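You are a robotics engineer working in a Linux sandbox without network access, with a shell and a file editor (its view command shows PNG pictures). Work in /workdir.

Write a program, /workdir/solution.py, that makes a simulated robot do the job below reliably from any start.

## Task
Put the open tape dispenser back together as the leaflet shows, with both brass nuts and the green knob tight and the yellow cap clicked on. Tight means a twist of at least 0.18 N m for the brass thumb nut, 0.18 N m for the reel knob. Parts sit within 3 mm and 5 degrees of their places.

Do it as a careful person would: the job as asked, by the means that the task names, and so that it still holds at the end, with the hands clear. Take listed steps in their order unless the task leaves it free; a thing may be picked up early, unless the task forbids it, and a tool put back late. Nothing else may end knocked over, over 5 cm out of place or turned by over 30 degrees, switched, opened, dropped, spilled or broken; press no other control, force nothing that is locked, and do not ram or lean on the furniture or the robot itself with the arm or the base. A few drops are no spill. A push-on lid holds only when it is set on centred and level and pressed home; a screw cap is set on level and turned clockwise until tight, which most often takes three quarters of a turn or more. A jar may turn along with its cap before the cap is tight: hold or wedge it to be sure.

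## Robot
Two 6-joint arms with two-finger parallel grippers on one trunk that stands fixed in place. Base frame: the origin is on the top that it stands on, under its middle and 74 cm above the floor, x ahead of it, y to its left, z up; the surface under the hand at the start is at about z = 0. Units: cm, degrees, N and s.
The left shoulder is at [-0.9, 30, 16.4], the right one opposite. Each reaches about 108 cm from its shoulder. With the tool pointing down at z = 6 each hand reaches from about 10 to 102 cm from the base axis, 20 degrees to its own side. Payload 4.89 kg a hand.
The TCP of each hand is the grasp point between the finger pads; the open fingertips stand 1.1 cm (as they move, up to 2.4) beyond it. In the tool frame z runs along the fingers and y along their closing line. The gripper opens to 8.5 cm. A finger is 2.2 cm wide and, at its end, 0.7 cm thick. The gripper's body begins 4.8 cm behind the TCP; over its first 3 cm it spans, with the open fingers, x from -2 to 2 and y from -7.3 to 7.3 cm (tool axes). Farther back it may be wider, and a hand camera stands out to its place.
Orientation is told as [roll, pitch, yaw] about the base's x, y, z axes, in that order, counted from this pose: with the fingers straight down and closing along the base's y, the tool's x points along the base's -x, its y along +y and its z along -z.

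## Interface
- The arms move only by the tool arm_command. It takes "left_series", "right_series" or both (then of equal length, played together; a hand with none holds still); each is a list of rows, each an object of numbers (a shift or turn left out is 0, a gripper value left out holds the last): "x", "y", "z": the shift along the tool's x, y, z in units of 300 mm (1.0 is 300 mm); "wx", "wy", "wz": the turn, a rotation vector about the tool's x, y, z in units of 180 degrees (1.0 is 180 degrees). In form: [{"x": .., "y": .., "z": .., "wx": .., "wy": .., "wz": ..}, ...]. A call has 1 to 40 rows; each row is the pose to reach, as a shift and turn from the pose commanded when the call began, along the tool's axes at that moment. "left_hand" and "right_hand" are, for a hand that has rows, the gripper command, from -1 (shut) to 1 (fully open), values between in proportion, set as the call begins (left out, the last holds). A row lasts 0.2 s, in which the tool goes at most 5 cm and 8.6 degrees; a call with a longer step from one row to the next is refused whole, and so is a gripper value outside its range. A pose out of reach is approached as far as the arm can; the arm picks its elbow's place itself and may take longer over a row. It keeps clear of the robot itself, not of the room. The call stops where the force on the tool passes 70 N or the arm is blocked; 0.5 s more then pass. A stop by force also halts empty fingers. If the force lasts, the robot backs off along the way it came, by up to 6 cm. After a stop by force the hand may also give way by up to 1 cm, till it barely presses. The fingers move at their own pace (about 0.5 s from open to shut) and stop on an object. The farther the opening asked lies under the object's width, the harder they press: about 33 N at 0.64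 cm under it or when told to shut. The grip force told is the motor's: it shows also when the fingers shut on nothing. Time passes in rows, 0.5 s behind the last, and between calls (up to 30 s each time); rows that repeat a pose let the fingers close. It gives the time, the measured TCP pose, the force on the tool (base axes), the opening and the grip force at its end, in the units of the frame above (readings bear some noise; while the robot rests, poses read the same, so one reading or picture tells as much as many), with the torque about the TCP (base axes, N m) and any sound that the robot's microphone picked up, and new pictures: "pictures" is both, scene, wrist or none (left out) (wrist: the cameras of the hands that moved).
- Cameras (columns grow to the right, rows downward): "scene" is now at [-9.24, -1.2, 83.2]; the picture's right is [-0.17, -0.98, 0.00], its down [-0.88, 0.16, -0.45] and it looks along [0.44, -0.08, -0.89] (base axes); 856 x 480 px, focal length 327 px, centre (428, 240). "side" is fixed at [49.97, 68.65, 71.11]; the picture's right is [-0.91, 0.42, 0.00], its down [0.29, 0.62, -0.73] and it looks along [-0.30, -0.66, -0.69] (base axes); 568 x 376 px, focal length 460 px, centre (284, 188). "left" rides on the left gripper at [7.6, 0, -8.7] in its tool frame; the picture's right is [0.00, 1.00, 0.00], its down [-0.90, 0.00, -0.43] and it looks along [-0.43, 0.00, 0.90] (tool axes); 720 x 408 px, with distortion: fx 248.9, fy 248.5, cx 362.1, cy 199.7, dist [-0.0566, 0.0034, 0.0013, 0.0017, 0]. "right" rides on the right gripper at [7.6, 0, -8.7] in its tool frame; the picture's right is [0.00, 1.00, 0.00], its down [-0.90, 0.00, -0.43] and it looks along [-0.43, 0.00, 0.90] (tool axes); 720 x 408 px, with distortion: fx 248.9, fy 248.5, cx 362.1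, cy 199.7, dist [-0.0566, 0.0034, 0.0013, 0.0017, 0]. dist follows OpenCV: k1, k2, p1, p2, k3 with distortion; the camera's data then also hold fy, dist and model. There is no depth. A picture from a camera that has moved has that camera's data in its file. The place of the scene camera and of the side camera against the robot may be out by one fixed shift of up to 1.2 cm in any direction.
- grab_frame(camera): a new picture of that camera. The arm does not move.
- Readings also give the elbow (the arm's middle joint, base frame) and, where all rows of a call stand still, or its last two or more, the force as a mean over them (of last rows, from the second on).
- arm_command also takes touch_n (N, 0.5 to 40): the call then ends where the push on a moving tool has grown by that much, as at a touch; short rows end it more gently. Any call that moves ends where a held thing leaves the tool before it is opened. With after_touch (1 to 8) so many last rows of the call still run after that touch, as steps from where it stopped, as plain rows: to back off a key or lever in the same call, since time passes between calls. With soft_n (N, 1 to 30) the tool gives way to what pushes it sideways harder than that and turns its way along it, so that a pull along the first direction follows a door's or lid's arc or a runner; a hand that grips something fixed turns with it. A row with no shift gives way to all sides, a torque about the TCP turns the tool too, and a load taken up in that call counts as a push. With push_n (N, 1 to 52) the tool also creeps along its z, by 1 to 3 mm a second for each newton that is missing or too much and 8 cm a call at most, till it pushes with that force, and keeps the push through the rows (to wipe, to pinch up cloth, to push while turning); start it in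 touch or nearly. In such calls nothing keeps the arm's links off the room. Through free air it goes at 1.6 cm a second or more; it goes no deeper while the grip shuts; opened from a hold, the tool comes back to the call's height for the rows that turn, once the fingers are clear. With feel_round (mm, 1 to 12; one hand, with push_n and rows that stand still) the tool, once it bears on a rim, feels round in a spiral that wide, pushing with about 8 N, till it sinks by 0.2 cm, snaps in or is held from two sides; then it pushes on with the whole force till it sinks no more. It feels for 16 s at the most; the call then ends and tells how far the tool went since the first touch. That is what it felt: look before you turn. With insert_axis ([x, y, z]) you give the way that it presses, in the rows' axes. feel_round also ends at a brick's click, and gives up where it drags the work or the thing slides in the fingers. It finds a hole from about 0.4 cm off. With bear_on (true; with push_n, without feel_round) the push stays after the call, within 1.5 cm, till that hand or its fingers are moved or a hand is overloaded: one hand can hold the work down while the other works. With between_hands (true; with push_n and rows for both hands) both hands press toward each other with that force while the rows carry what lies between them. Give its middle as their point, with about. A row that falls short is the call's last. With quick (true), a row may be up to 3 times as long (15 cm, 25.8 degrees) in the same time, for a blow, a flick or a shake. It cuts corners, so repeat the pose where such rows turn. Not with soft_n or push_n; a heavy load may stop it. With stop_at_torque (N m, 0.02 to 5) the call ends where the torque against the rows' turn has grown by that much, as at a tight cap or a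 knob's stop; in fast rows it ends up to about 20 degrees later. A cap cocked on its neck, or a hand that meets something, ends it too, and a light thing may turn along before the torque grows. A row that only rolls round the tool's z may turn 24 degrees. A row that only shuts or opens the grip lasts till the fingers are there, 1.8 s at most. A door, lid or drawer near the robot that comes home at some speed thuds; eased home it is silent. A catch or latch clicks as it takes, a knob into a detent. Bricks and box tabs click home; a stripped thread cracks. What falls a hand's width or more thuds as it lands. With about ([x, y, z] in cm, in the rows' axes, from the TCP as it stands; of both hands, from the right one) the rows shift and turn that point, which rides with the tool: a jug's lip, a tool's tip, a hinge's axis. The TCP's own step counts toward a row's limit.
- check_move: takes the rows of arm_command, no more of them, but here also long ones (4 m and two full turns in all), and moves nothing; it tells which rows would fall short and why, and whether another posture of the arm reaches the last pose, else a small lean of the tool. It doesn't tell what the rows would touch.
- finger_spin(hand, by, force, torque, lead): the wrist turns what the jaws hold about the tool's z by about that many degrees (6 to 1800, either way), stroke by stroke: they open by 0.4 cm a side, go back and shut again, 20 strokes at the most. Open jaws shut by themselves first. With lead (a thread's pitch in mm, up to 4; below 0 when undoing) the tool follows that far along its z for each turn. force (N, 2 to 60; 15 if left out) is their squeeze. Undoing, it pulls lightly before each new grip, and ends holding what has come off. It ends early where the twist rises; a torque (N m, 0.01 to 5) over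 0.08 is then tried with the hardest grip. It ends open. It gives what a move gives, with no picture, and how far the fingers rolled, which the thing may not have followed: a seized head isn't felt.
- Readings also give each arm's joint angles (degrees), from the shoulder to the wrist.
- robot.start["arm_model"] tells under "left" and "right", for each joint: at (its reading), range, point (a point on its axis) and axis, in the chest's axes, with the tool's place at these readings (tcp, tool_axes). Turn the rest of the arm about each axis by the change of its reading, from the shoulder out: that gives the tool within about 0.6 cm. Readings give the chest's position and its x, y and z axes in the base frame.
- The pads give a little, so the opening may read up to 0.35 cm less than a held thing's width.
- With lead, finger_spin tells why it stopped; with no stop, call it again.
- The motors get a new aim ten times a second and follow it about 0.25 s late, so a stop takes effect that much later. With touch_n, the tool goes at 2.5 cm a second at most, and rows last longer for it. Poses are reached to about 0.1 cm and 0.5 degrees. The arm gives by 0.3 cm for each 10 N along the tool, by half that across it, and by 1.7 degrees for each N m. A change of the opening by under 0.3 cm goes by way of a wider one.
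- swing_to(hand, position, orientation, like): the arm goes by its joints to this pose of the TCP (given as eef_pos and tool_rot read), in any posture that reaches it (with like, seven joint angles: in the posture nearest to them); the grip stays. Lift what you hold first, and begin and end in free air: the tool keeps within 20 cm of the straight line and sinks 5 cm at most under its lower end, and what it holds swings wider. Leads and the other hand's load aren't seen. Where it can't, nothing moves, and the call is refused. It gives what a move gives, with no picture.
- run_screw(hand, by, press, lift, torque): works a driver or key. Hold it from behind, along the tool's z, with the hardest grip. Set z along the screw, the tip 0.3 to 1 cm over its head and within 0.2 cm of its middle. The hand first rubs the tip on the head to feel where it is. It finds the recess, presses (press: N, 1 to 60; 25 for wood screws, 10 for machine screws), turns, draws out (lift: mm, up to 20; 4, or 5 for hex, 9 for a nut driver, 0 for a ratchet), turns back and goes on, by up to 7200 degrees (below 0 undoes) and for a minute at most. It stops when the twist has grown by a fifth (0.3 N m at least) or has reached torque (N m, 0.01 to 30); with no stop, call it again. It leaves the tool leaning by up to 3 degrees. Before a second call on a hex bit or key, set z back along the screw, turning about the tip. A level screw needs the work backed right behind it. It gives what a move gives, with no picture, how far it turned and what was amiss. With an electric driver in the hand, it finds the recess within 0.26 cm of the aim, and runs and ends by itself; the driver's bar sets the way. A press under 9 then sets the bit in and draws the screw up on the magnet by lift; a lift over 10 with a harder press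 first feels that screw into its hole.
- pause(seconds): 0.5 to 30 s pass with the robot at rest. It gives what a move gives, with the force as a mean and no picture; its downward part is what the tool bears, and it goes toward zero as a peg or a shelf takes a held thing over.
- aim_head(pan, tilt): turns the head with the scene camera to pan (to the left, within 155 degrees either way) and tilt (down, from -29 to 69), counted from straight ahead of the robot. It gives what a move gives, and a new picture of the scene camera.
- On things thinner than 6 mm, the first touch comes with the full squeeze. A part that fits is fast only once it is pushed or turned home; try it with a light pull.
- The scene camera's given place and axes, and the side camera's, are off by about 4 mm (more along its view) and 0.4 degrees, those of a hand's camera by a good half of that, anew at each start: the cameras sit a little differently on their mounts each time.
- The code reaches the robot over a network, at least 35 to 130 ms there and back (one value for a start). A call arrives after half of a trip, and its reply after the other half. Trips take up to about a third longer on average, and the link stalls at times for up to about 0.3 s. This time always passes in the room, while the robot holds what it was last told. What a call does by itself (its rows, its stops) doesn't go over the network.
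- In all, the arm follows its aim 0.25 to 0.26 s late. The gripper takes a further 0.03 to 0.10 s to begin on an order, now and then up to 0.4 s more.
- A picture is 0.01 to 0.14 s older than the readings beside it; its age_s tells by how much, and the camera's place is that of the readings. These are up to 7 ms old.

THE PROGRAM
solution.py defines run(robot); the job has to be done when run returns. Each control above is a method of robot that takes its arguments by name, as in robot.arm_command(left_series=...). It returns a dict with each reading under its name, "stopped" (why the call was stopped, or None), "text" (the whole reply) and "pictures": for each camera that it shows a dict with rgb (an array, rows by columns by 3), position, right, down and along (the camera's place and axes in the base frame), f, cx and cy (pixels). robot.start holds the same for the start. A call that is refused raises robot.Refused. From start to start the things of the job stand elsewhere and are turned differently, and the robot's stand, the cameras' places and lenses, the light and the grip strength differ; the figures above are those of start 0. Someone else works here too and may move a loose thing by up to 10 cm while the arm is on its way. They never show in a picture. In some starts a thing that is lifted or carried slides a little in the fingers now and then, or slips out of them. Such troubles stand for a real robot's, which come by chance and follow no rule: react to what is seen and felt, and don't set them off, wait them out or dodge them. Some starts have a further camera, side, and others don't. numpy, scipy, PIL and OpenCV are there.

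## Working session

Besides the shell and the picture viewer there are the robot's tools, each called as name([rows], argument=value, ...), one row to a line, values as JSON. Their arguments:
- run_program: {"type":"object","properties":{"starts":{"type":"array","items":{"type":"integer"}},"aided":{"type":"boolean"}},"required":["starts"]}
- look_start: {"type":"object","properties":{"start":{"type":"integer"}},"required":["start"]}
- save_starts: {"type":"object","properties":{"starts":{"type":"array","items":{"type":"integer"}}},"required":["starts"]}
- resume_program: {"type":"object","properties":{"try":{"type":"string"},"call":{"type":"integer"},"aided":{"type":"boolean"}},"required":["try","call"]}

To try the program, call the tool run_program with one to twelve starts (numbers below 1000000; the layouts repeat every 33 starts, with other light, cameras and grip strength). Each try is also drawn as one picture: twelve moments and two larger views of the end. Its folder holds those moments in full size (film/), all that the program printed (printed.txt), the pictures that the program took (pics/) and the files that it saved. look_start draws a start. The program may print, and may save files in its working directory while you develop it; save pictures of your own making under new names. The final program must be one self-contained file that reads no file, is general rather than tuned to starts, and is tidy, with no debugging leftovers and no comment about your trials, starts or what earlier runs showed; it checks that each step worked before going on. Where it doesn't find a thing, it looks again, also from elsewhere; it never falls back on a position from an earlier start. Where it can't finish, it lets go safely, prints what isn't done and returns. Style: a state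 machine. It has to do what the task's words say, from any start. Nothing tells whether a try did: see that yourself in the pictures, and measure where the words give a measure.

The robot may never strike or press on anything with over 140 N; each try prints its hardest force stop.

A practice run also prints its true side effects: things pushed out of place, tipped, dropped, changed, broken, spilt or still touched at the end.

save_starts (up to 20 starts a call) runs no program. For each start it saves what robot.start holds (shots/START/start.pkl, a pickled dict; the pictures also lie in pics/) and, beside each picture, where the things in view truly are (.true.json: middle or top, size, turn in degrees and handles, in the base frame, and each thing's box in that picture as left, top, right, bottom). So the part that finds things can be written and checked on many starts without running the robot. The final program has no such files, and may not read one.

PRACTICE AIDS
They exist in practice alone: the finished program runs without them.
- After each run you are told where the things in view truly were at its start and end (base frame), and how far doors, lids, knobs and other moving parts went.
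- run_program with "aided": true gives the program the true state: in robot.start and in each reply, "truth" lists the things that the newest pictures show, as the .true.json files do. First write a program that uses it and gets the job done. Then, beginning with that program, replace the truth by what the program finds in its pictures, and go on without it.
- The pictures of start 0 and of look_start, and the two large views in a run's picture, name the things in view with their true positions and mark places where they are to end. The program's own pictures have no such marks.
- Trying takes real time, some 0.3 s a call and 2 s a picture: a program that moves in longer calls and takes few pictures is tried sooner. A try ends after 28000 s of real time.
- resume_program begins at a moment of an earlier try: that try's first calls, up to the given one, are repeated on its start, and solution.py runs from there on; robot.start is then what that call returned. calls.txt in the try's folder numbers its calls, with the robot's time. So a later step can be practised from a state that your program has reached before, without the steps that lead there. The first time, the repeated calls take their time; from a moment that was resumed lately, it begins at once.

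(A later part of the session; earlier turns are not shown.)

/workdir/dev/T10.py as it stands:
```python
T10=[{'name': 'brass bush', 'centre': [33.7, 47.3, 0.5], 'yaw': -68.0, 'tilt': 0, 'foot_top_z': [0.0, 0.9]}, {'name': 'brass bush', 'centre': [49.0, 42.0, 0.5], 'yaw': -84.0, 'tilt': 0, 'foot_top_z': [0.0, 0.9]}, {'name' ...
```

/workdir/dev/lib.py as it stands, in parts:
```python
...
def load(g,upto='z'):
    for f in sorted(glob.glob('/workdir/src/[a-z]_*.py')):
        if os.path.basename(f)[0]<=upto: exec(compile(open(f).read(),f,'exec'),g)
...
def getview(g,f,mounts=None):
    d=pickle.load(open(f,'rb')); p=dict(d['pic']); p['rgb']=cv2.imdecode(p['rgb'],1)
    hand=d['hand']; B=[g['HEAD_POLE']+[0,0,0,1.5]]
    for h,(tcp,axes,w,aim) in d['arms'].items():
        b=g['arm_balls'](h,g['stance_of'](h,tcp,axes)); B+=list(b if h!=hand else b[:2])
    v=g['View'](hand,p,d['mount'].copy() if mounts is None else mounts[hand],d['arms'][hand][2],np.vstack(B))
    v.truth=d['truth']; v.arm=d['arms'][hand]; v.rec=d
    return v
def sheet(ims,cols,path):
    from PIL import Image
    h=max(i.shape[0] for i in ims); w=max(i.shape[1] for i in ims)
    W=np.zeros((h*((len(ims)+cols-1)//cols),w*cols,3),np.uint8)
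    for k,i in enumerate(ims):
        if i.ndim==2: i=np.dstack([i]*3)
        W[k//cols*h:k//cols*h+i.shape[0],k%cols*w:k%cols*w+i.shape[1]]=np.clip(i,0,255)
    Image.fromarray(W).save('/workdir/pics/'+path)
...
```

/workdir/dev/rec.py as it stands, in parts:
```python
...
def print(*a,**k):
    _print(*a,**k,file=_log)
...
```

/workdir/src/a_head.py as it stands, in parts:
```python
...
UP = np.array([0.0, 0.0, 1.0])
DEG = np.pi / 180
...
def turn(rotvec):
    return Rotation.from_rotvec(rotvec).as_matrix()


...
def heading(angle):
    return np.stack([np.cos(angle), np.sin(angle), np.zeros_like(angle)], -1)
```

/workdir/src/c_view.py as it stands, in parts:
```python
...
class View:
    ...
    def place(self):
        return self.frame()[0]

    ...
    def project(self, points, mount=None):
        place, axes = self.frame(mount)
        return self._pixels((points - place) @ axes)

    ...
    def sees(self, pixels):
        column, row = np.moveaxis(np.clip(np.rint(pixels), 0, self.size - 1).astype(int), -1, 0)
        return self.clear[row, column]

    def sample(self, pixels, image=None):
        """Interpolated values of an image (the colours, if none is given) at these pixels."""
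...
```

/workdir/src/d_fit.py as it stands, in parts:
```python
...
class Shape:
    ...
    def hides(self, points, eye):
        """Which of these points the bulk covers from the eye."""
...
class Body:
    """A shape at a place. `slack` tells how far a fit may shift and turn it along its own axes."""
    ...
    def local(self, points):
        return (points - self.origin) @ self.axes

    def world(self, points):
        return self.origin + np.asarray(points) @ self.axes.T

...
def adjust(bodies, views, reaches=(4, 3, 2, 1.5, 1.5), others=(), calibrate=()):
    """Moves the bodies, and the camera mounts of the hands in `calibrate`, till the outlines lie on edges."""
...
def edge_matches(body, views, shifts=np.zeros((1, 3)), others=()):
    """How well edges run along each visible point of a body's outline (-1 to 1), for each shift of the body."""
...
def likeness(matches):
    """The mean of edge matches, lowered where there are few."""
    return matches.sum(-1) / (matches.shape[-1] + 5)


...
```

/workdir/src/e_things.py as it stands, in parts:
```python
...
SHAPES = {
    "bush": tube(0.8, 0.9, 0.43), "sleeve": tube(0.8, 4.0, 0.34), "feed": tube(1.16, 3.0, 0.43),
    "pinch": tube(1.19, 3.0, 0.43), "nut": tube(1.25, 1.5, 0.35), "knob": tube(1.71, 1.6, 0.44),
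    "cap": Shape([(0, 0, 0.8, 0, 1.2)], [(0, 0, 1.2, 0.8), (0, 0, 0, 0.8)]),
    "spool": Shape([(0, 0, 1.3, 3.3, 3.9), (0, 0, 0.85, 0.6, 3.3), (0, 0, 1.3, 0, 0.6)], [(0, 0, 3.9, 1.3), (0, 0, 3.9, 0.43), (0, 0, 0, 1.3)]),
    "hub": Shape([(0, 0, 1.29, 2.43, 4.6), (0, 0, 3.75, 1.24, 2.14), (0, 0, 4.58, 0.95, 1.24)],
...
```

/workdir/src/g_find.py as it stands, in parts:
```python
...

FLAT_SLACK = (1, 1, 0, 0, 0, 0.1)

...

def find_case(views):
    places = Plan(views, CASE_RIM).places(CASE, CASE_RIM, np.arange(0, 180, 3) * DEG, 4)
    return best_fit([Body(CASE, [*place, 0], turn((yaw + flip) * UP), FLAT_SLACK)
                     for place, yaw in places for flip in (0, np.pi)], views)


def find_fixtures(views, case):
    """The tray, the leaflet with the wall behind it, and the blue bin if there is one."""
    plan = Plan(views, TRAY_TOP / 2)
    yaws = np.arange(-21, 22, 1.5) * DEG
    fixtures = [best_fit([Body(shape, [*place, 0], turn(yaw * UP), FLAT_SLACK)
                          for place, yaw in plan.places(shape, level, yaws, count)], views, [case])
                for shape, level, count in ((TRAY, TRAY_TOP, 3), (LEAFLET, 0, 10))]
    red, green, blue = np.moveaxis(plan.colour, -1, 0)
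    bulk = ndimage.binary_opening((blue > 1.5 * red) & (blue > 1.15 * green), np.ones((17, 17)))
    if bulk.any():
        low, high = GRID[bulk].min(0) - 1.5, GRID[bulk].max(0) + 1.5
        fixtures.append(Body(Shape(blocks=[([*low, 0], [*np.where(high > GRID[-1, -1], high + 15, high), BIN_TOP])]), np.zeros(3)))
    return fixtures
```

```bash
cd /workdir && for s in 33 36 42 50 51 54 59 63 38 40 52 44; do echo -n "$s: "; grep -h 'MOUNT\|SKIP' runs/023_start$s/log.txt | tr -s ' ' | tr '\n' ' '; echo; done; grep -h 'STOP\|stopped\|out of' runs/023_*/log.txt | head -3
cat >> dev/lib.py <<'E'
KEY={'bush':'bush','nut':'nut','bar':'bar','spool':'spool','case':'case','sleeve':'sleeve','flange':'flange','hub':'hub','knob':'knob','cap':'cap','roll':'roll'}
def kind_of(name):
    w=name.split()
    return 'feed' if 'feed' in w else 'pinch' if 'pinch' in w else KEY.get(w[-1])
def truth_of(views):
    out={}
    for v in views:
        for t in v.truth or []:
            k=kind_of(t['name'])
            if k and abs(t['centre'][1])<64 and not any(k==o[0] and np.linalg.norm(np.subtract(o[1],t['centre']))<.6 for o in out): out[(k,tuple(t['centre']))]=dict(t,kind=k)
    return list(out.values())
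def survey(g,run):
    F=sorted(glob.glob('/workdir/runs/%s/v*.pkl'%run))[:18]; M={h:np.zeros(6) for h in g['HANDS']}
    V=[getview(g,f,M) for f in F]; c=g['find_case'](V[:10]); fx=g['find_fixtures'](V[:10],c)
    for h in g['HANDS']: g['adjust']([c],[v for v in V[10:] if v.hand==h],(12,8,5,3,2,1.5,1.5),calibrate=[h])
    return V,c,fx
def cached(g,run):
    p='/workdir/runs/%s/cache.pkl'%run
    if not os.path.exists(p):
        V,c,fx=survey(g,run); pickle.dump(dict(M={v.hand:v.mount for v in V},B=[(b.origin,b.axes,b.shape.blocks) for b in [c]+fx]),open(p,'wb'))
    d=pickle.load(open(p,'rb')); V=[getview(g,f,d['M']) for f in sorted(glob.glob('/workdir/runs/%s/v*.pkl'%run))[:18]]
    B=[g['Body'](g[n] if n else g['Shape'](blocks=bl),o,a,g['FLAT_SLACK']) for n,(o,a,bl) in zip(('CASE','TRAY','LEAFLET',None),d['B'])]
    return V,B[0],B[1:]
E
cat > dev/p4.py <<'E'
import sys; sys.path[:0]=['/workdir/dev','/workdir']
import lib,time,glob
lib.load(globals(),'g')
for r in sys.argv[1:]:
    V,c,fx=lib.cached(globals(),r); T=lib.truth_of(V); tc=[t for t in T if t['kind']=='case'][0]
    print(r,len(T),'case err',c.origin[:2]-tc['centre'][:2],round(np.arctan2(c.axes[1,0],c.axes[0,0])/DEG-tc['yaw'],1),'tray',fx[0].origin[:2]-[t for t in T if t['kind']=='bar'][0]['centre'][:2],'leaf',fx[1].origin[:2],[b.shape.blocks[0,0,:2] for b in fx[2:]])
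E
ls runs | grep ^023 | xargs -n6 -P2 python3 dev/p4.py
```

```text
33: MOUNT right [ 0.127 -0.064 -0.256 0.001 0.002 -0.002] [ 34.052 -14.408 0. ] [0.83] MOUNT left [ 0.038 0.1 0.107 -0.002 0.001 0.004] [ 34.025 -14.476 0. ] [0.696] 
36: MOUNT right [ 0.011 0.216 -0.012 -0.003 0.002 -0.003] [33.599 4.074 0. ] [0.808] MOUNT left [ 0.125 0.121 -0.276 -0.003 -0.003 0.001] [33.642 4.02 0. ] [0.728] 
42: MOUNT right [-0.167 -0.043 0.001 -0.003 0.001 -0.001] [25.848 -2.281 0. ] [0.633] MOUNT left [-0.006 0.224 -0.06 -0.003 0. 0.001] [25.786 -2.208 0. ] [0.568] 
50: MOUNT right [ 0.021 0.068 -0.033 0.005 0.003 0. ] [29.933 14.863 0. ] [0.761] MOUNT left [-0.18 0.06 -0.147 -0.003 0.004 -0. ] [30.002 14.824 0. ] [0.744] 
51: MOUNT right [ 0.172 0.148 -0.12 0.003 0.001 0.002] [32.937 -1.517 0. ] [0.681] MOUNT left [-0.058 0.164 -0.035 -0.005 -0.003 0.005] [32.841 -1.548 0. ] [0.624] 
54: MOUNT right [ 0.01 0.104 -0.042 -0.002 0.001 -0.001] [41.067 -2.844 0. ] [0.713] MOUNT left [-0.07 0.129 0.024 -0. -0.002 -0. ] [41.116 -2.878 0. ] [0.651] 
59: MOUNT right [-0.29 0.039 0.247 0.003 0.005 -0. ] [32.365 -5.245 0. ] [0.748] MOUNT left [ 0.006 0.186 -0.2 0.001 0.002 0.003] [32.307 -5.325 0. ] [0.724] 
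63: MOUNT right [-0.209 0.123 -0.618 -0.001 0.003 -0.003] [35.811 -3.578 0. ] [0.813] MOUNT left [-0.041 -0.173 -0.251 0.001 0.006 0.002] [35.881 -3.638 0. ] [0.684] 
38: MOUNT right [ 0.003 0.019 -0.172 -0. 0.003 -0.002] [20.588 -0.106 0. ] [0.756] MOUNT left [ 0.05 -0.136 -0.355 0.005 0.003 0.003] [20.531 -0.026 0. ] [0.749] 
40: MOUNT right [-0.135 0.069 -0.126 0. 0.001 -0.003] [ 20.172 -12.815 0. ] [0.742] MOUNT left [ 0.021 0.092 -0.131 -0.005 0.001 0.003] [ 20.169 -12.884 0. ] [0.741] 
52: MOUNT right [ 0.038 0.16 -0.168 -0.003 0.005 -0.001] [23.503 1.071 0. ] [0.764] MOUNT left [-0.013 -0.126 0.015 -0.002 0.001 0.002] [23.472 1.154 0. ] [0.733] 
44: MOUNT right [ 0.113 -0.012 0.156 0.001 -0.002 0.004] [34.103 4.998 0. ] [0.715] MOUNT left [ 0.107 -0.001 0.323 -0.001 0.001 -0.003] [34.052 5.035 0. ] [0.657] 
023_start33 16 case err [0.052 0.092] 0.2 tray [-6.777  0.028] leaf [ 54.794 -15.458] [array([49. , 31.5])]
023_start36 16 case err [-0.001 -0.026] 0.1 tray [-7.019 -0.004] leaf [54.851  3.581] [array([48.  , 51.75])]
023_start38 16 case err [ 0.088 -0.106] 0.2 tray [-6.828 -0.319] leaf [54.695  4.796] [array([48.5, 51.5])]
023_start40 16 case err [-0.028  0.085] -0.3 tray [-7.113  0.066] leaf [ 54.683 -12.469] [array([49.5 , 37.25])]
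023_start42 16 case err [0.048 0.019] -0.2 tray [-7.099 -0.005] leaf [54.659  7.494] [array([49., 52.])]
023_start44 16 case err [ 0.103 -0.002] 0.2 tray [-6.759 -0.033] leaf [55.1   -1.289] [array([48.5, 52. ])]
023_start50 16 case err [-0.067  0.063] -0.3 tray [-6.943 -0.083] leaf [53.796 15.981] [array([48.  , 61.75])]
023_start51 16 case err [ 0.138 -0.017] 0.1 tray [-7.109 -0.217] leaf [53.384 -0.526] [array([49.25, 47.  ])]
023_start52 16 case err [ 0.103 -0.029] 0.6 tray [-6.92  0.02] leaf [44.693  5.185] [array([37.75, 52.25])]
023_start54 16 case err [-0.033 -0.044] -0.4 tray [-6.879 -0.049] leaf [54.803 -4.786] [array([49.5, 42.5])]
023_start59 16 case err [0.065 0.055] 0.2 tray [-7.05   0.009] leaf [53.233  4.477] [array([49.5 , 42.25])]
023_start63 16 case err [-0.089  0.022] -0.4 tray [-6.948 -0.303] leaf [54.51  -9.163] [array([49.25, 41.75])]
```

```bash
cd /workdir && cat > dev/p5.py <<'E'
import sys; sys.path[:0]=['/workdir/dev','/workdir']
import lib,time,glob
lib.load(globals(),'g')
RING={'bush':(.62,.9),'sleeve':(.57,3.5),'feed':(.8,2.7),'pinch':(.8,2.7),'nut':(.8,1.3),'knob':(1.1,1.4),'cap':(.4,1.1),'spool':(.8,3.7),'hub':(2.8,2.4),'roll':(4.7,1.8),'flange':(3.2,.3),'bar':(.9,.6)}
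C={k:[] for k in RING}; crops={k:[] for k in RING}; L={k:[] for k in RING}; BN=[]
for r in sorted(glob.glob('/workdir/runs/023*')):
    V,c,fx=lib.cached(globals(),r.split('/')[-1]); T=lib.truth_of(V)
    for t in T:
        k=t['kind']
        if k=='case' or t['tilt']>3: continue
        b=Body(SHAPES[k],[*t['centre'][:2],t['foot_top_z'][0]],turn(t['yaw']*DEG*UP)); P=b.world(RING[k][0]*heading(np.arange(12)*30*DEG)+UP*RING[k][1]); cs=[]
        W=[v for v in V[:10] if np.linalg.norm((v.place-b.origin)[:2])<1.2*v.place[2]]
        for v in W:
            px=v.project(P); ok=v.sees(px)&~c.shape.hides(c.local(P),c.local(v.place)); cs+=list(v.sample(px)[ok])
        C[k].append(np.median(cs,0)); adjust([b],W,(2,1.5),[c]); L[k].append(likeness(edge_matches(b,W,others=[c]))[0])
        v=min([v for v in V if v.sees(v.project(P)).all()],key=lambda v:np.linalg.norm(v.place-b.origin)); p=v.project(b.origin+UP).astype(int); s=14 if RING[k][0]<2 and k!='bar' else 45
        s=int(s*38/np.linalg.norm(v.place-b.origin)*1.2); im=cv2.getRectSubPix(v.rgb,(2*s,2*s),tuple(map(float,p))); crops[k].append(cv2.resize(im,(110,110),interpolation=cv2.INTER_CUBIC))
for k in C:
    c=np.array(C[k]); l=np.log(c+12); f=np.stack([l.mean(1),l[:,0]-l[:,1],l[:,2]-l[:,1]],1)
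    print(k,np.median(c,0).round(),'f',f.mean(0).round(2),f.min(0).round(2),f.max(0).round(2),'like',np.percentile(L[k],[0,20,50,100]).round(2))
lib.sheet([(crops[k]+[np.zeros((110,110,3))]*14)[i] for k in crops for i in range(14)],14,'a.png')
E
python3 dev/p5.py
```

```text
bush [132. 119.  68.] f [ 4.77  0.1  -0.49] [ 4.36 -0.02 -0.61] [ 5.23  0.18 -0.28] like [0.64 0.7  0.74 0.8 ]
sleeve [57. 62. 61.] f [ 4.28 -0.04 -0.03] [ 4.04 -0.14 -0.12] [4.57 0.03 0.06] like [0.52 0.62 0.7  0.81]
feed [221. 217. 212.] f [ 5.41 -0.01 -0.01] [ 5.17 -0.04 -0.06] [5.56 0.06 0.02] like [0.61 0.66 0.69 0.78]
pinch [ 89. 121. 174.] f [ 4.84 -0.24  0.33] [ 4.55 -0.3   0.23] [ 5.11 -0.15  0.41] like [0.64 0.72 0.78 0.82]
nut [163. 134.  53.] f [ 4.83  0.17 -0.77] [ 4.25  0.   -0.99] [ 5.43  0.29 -0.28] like [0.65 0.69 0.74 0.83]
knob [ 52. 134.  83.] f [ 4.64 -0.76 -0.41] [ 4.44 -1.   -0.52] [ 5.08 -0.42 -0.29] like [0.66 0.7  0.77 0.79]
cap [204. 163.  57.] f [ 4.89  0.2  -0.98] [ 4.63  0.16 -1.14] [ 5.05  0.25 -0.82] like [0.72 0.8  0.82 0.86]
spool [233. 236. 229.] f [ 5.45  0.   -0.03] [ 5.17 -0.02 -0.09] [ 5.54  0.03 -0.  ] like [0.62 0.73 0.76 0.81]
hub [61. 58. 62.] f [4.33 0.   0.01] [ 4.23 -0.04 -0.05] [4.55 0.05 0.06] like [0.45 0.47 0.51 0.55]
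roll [217.  69.  85.] f [4.81 1.01 0.18] [4.5  0.91 0.12] [4.97 1.09 0.22] like [0.93 0.93 0.93 0.94]
flange [133. 139. 142.] f [ 4.97 -0.02  0.03] [ 4.63 -0.05 -0.04] [5.11 0.02 0.07] like [0.74 0.78 0.83 0.87]
bar [205.  66.  74.] f [4.73 1.03 0.08] [4.54 0.94 0.02] [4.88 1.08 0.13] like [0.8  0.83 0.85 0.88]
```

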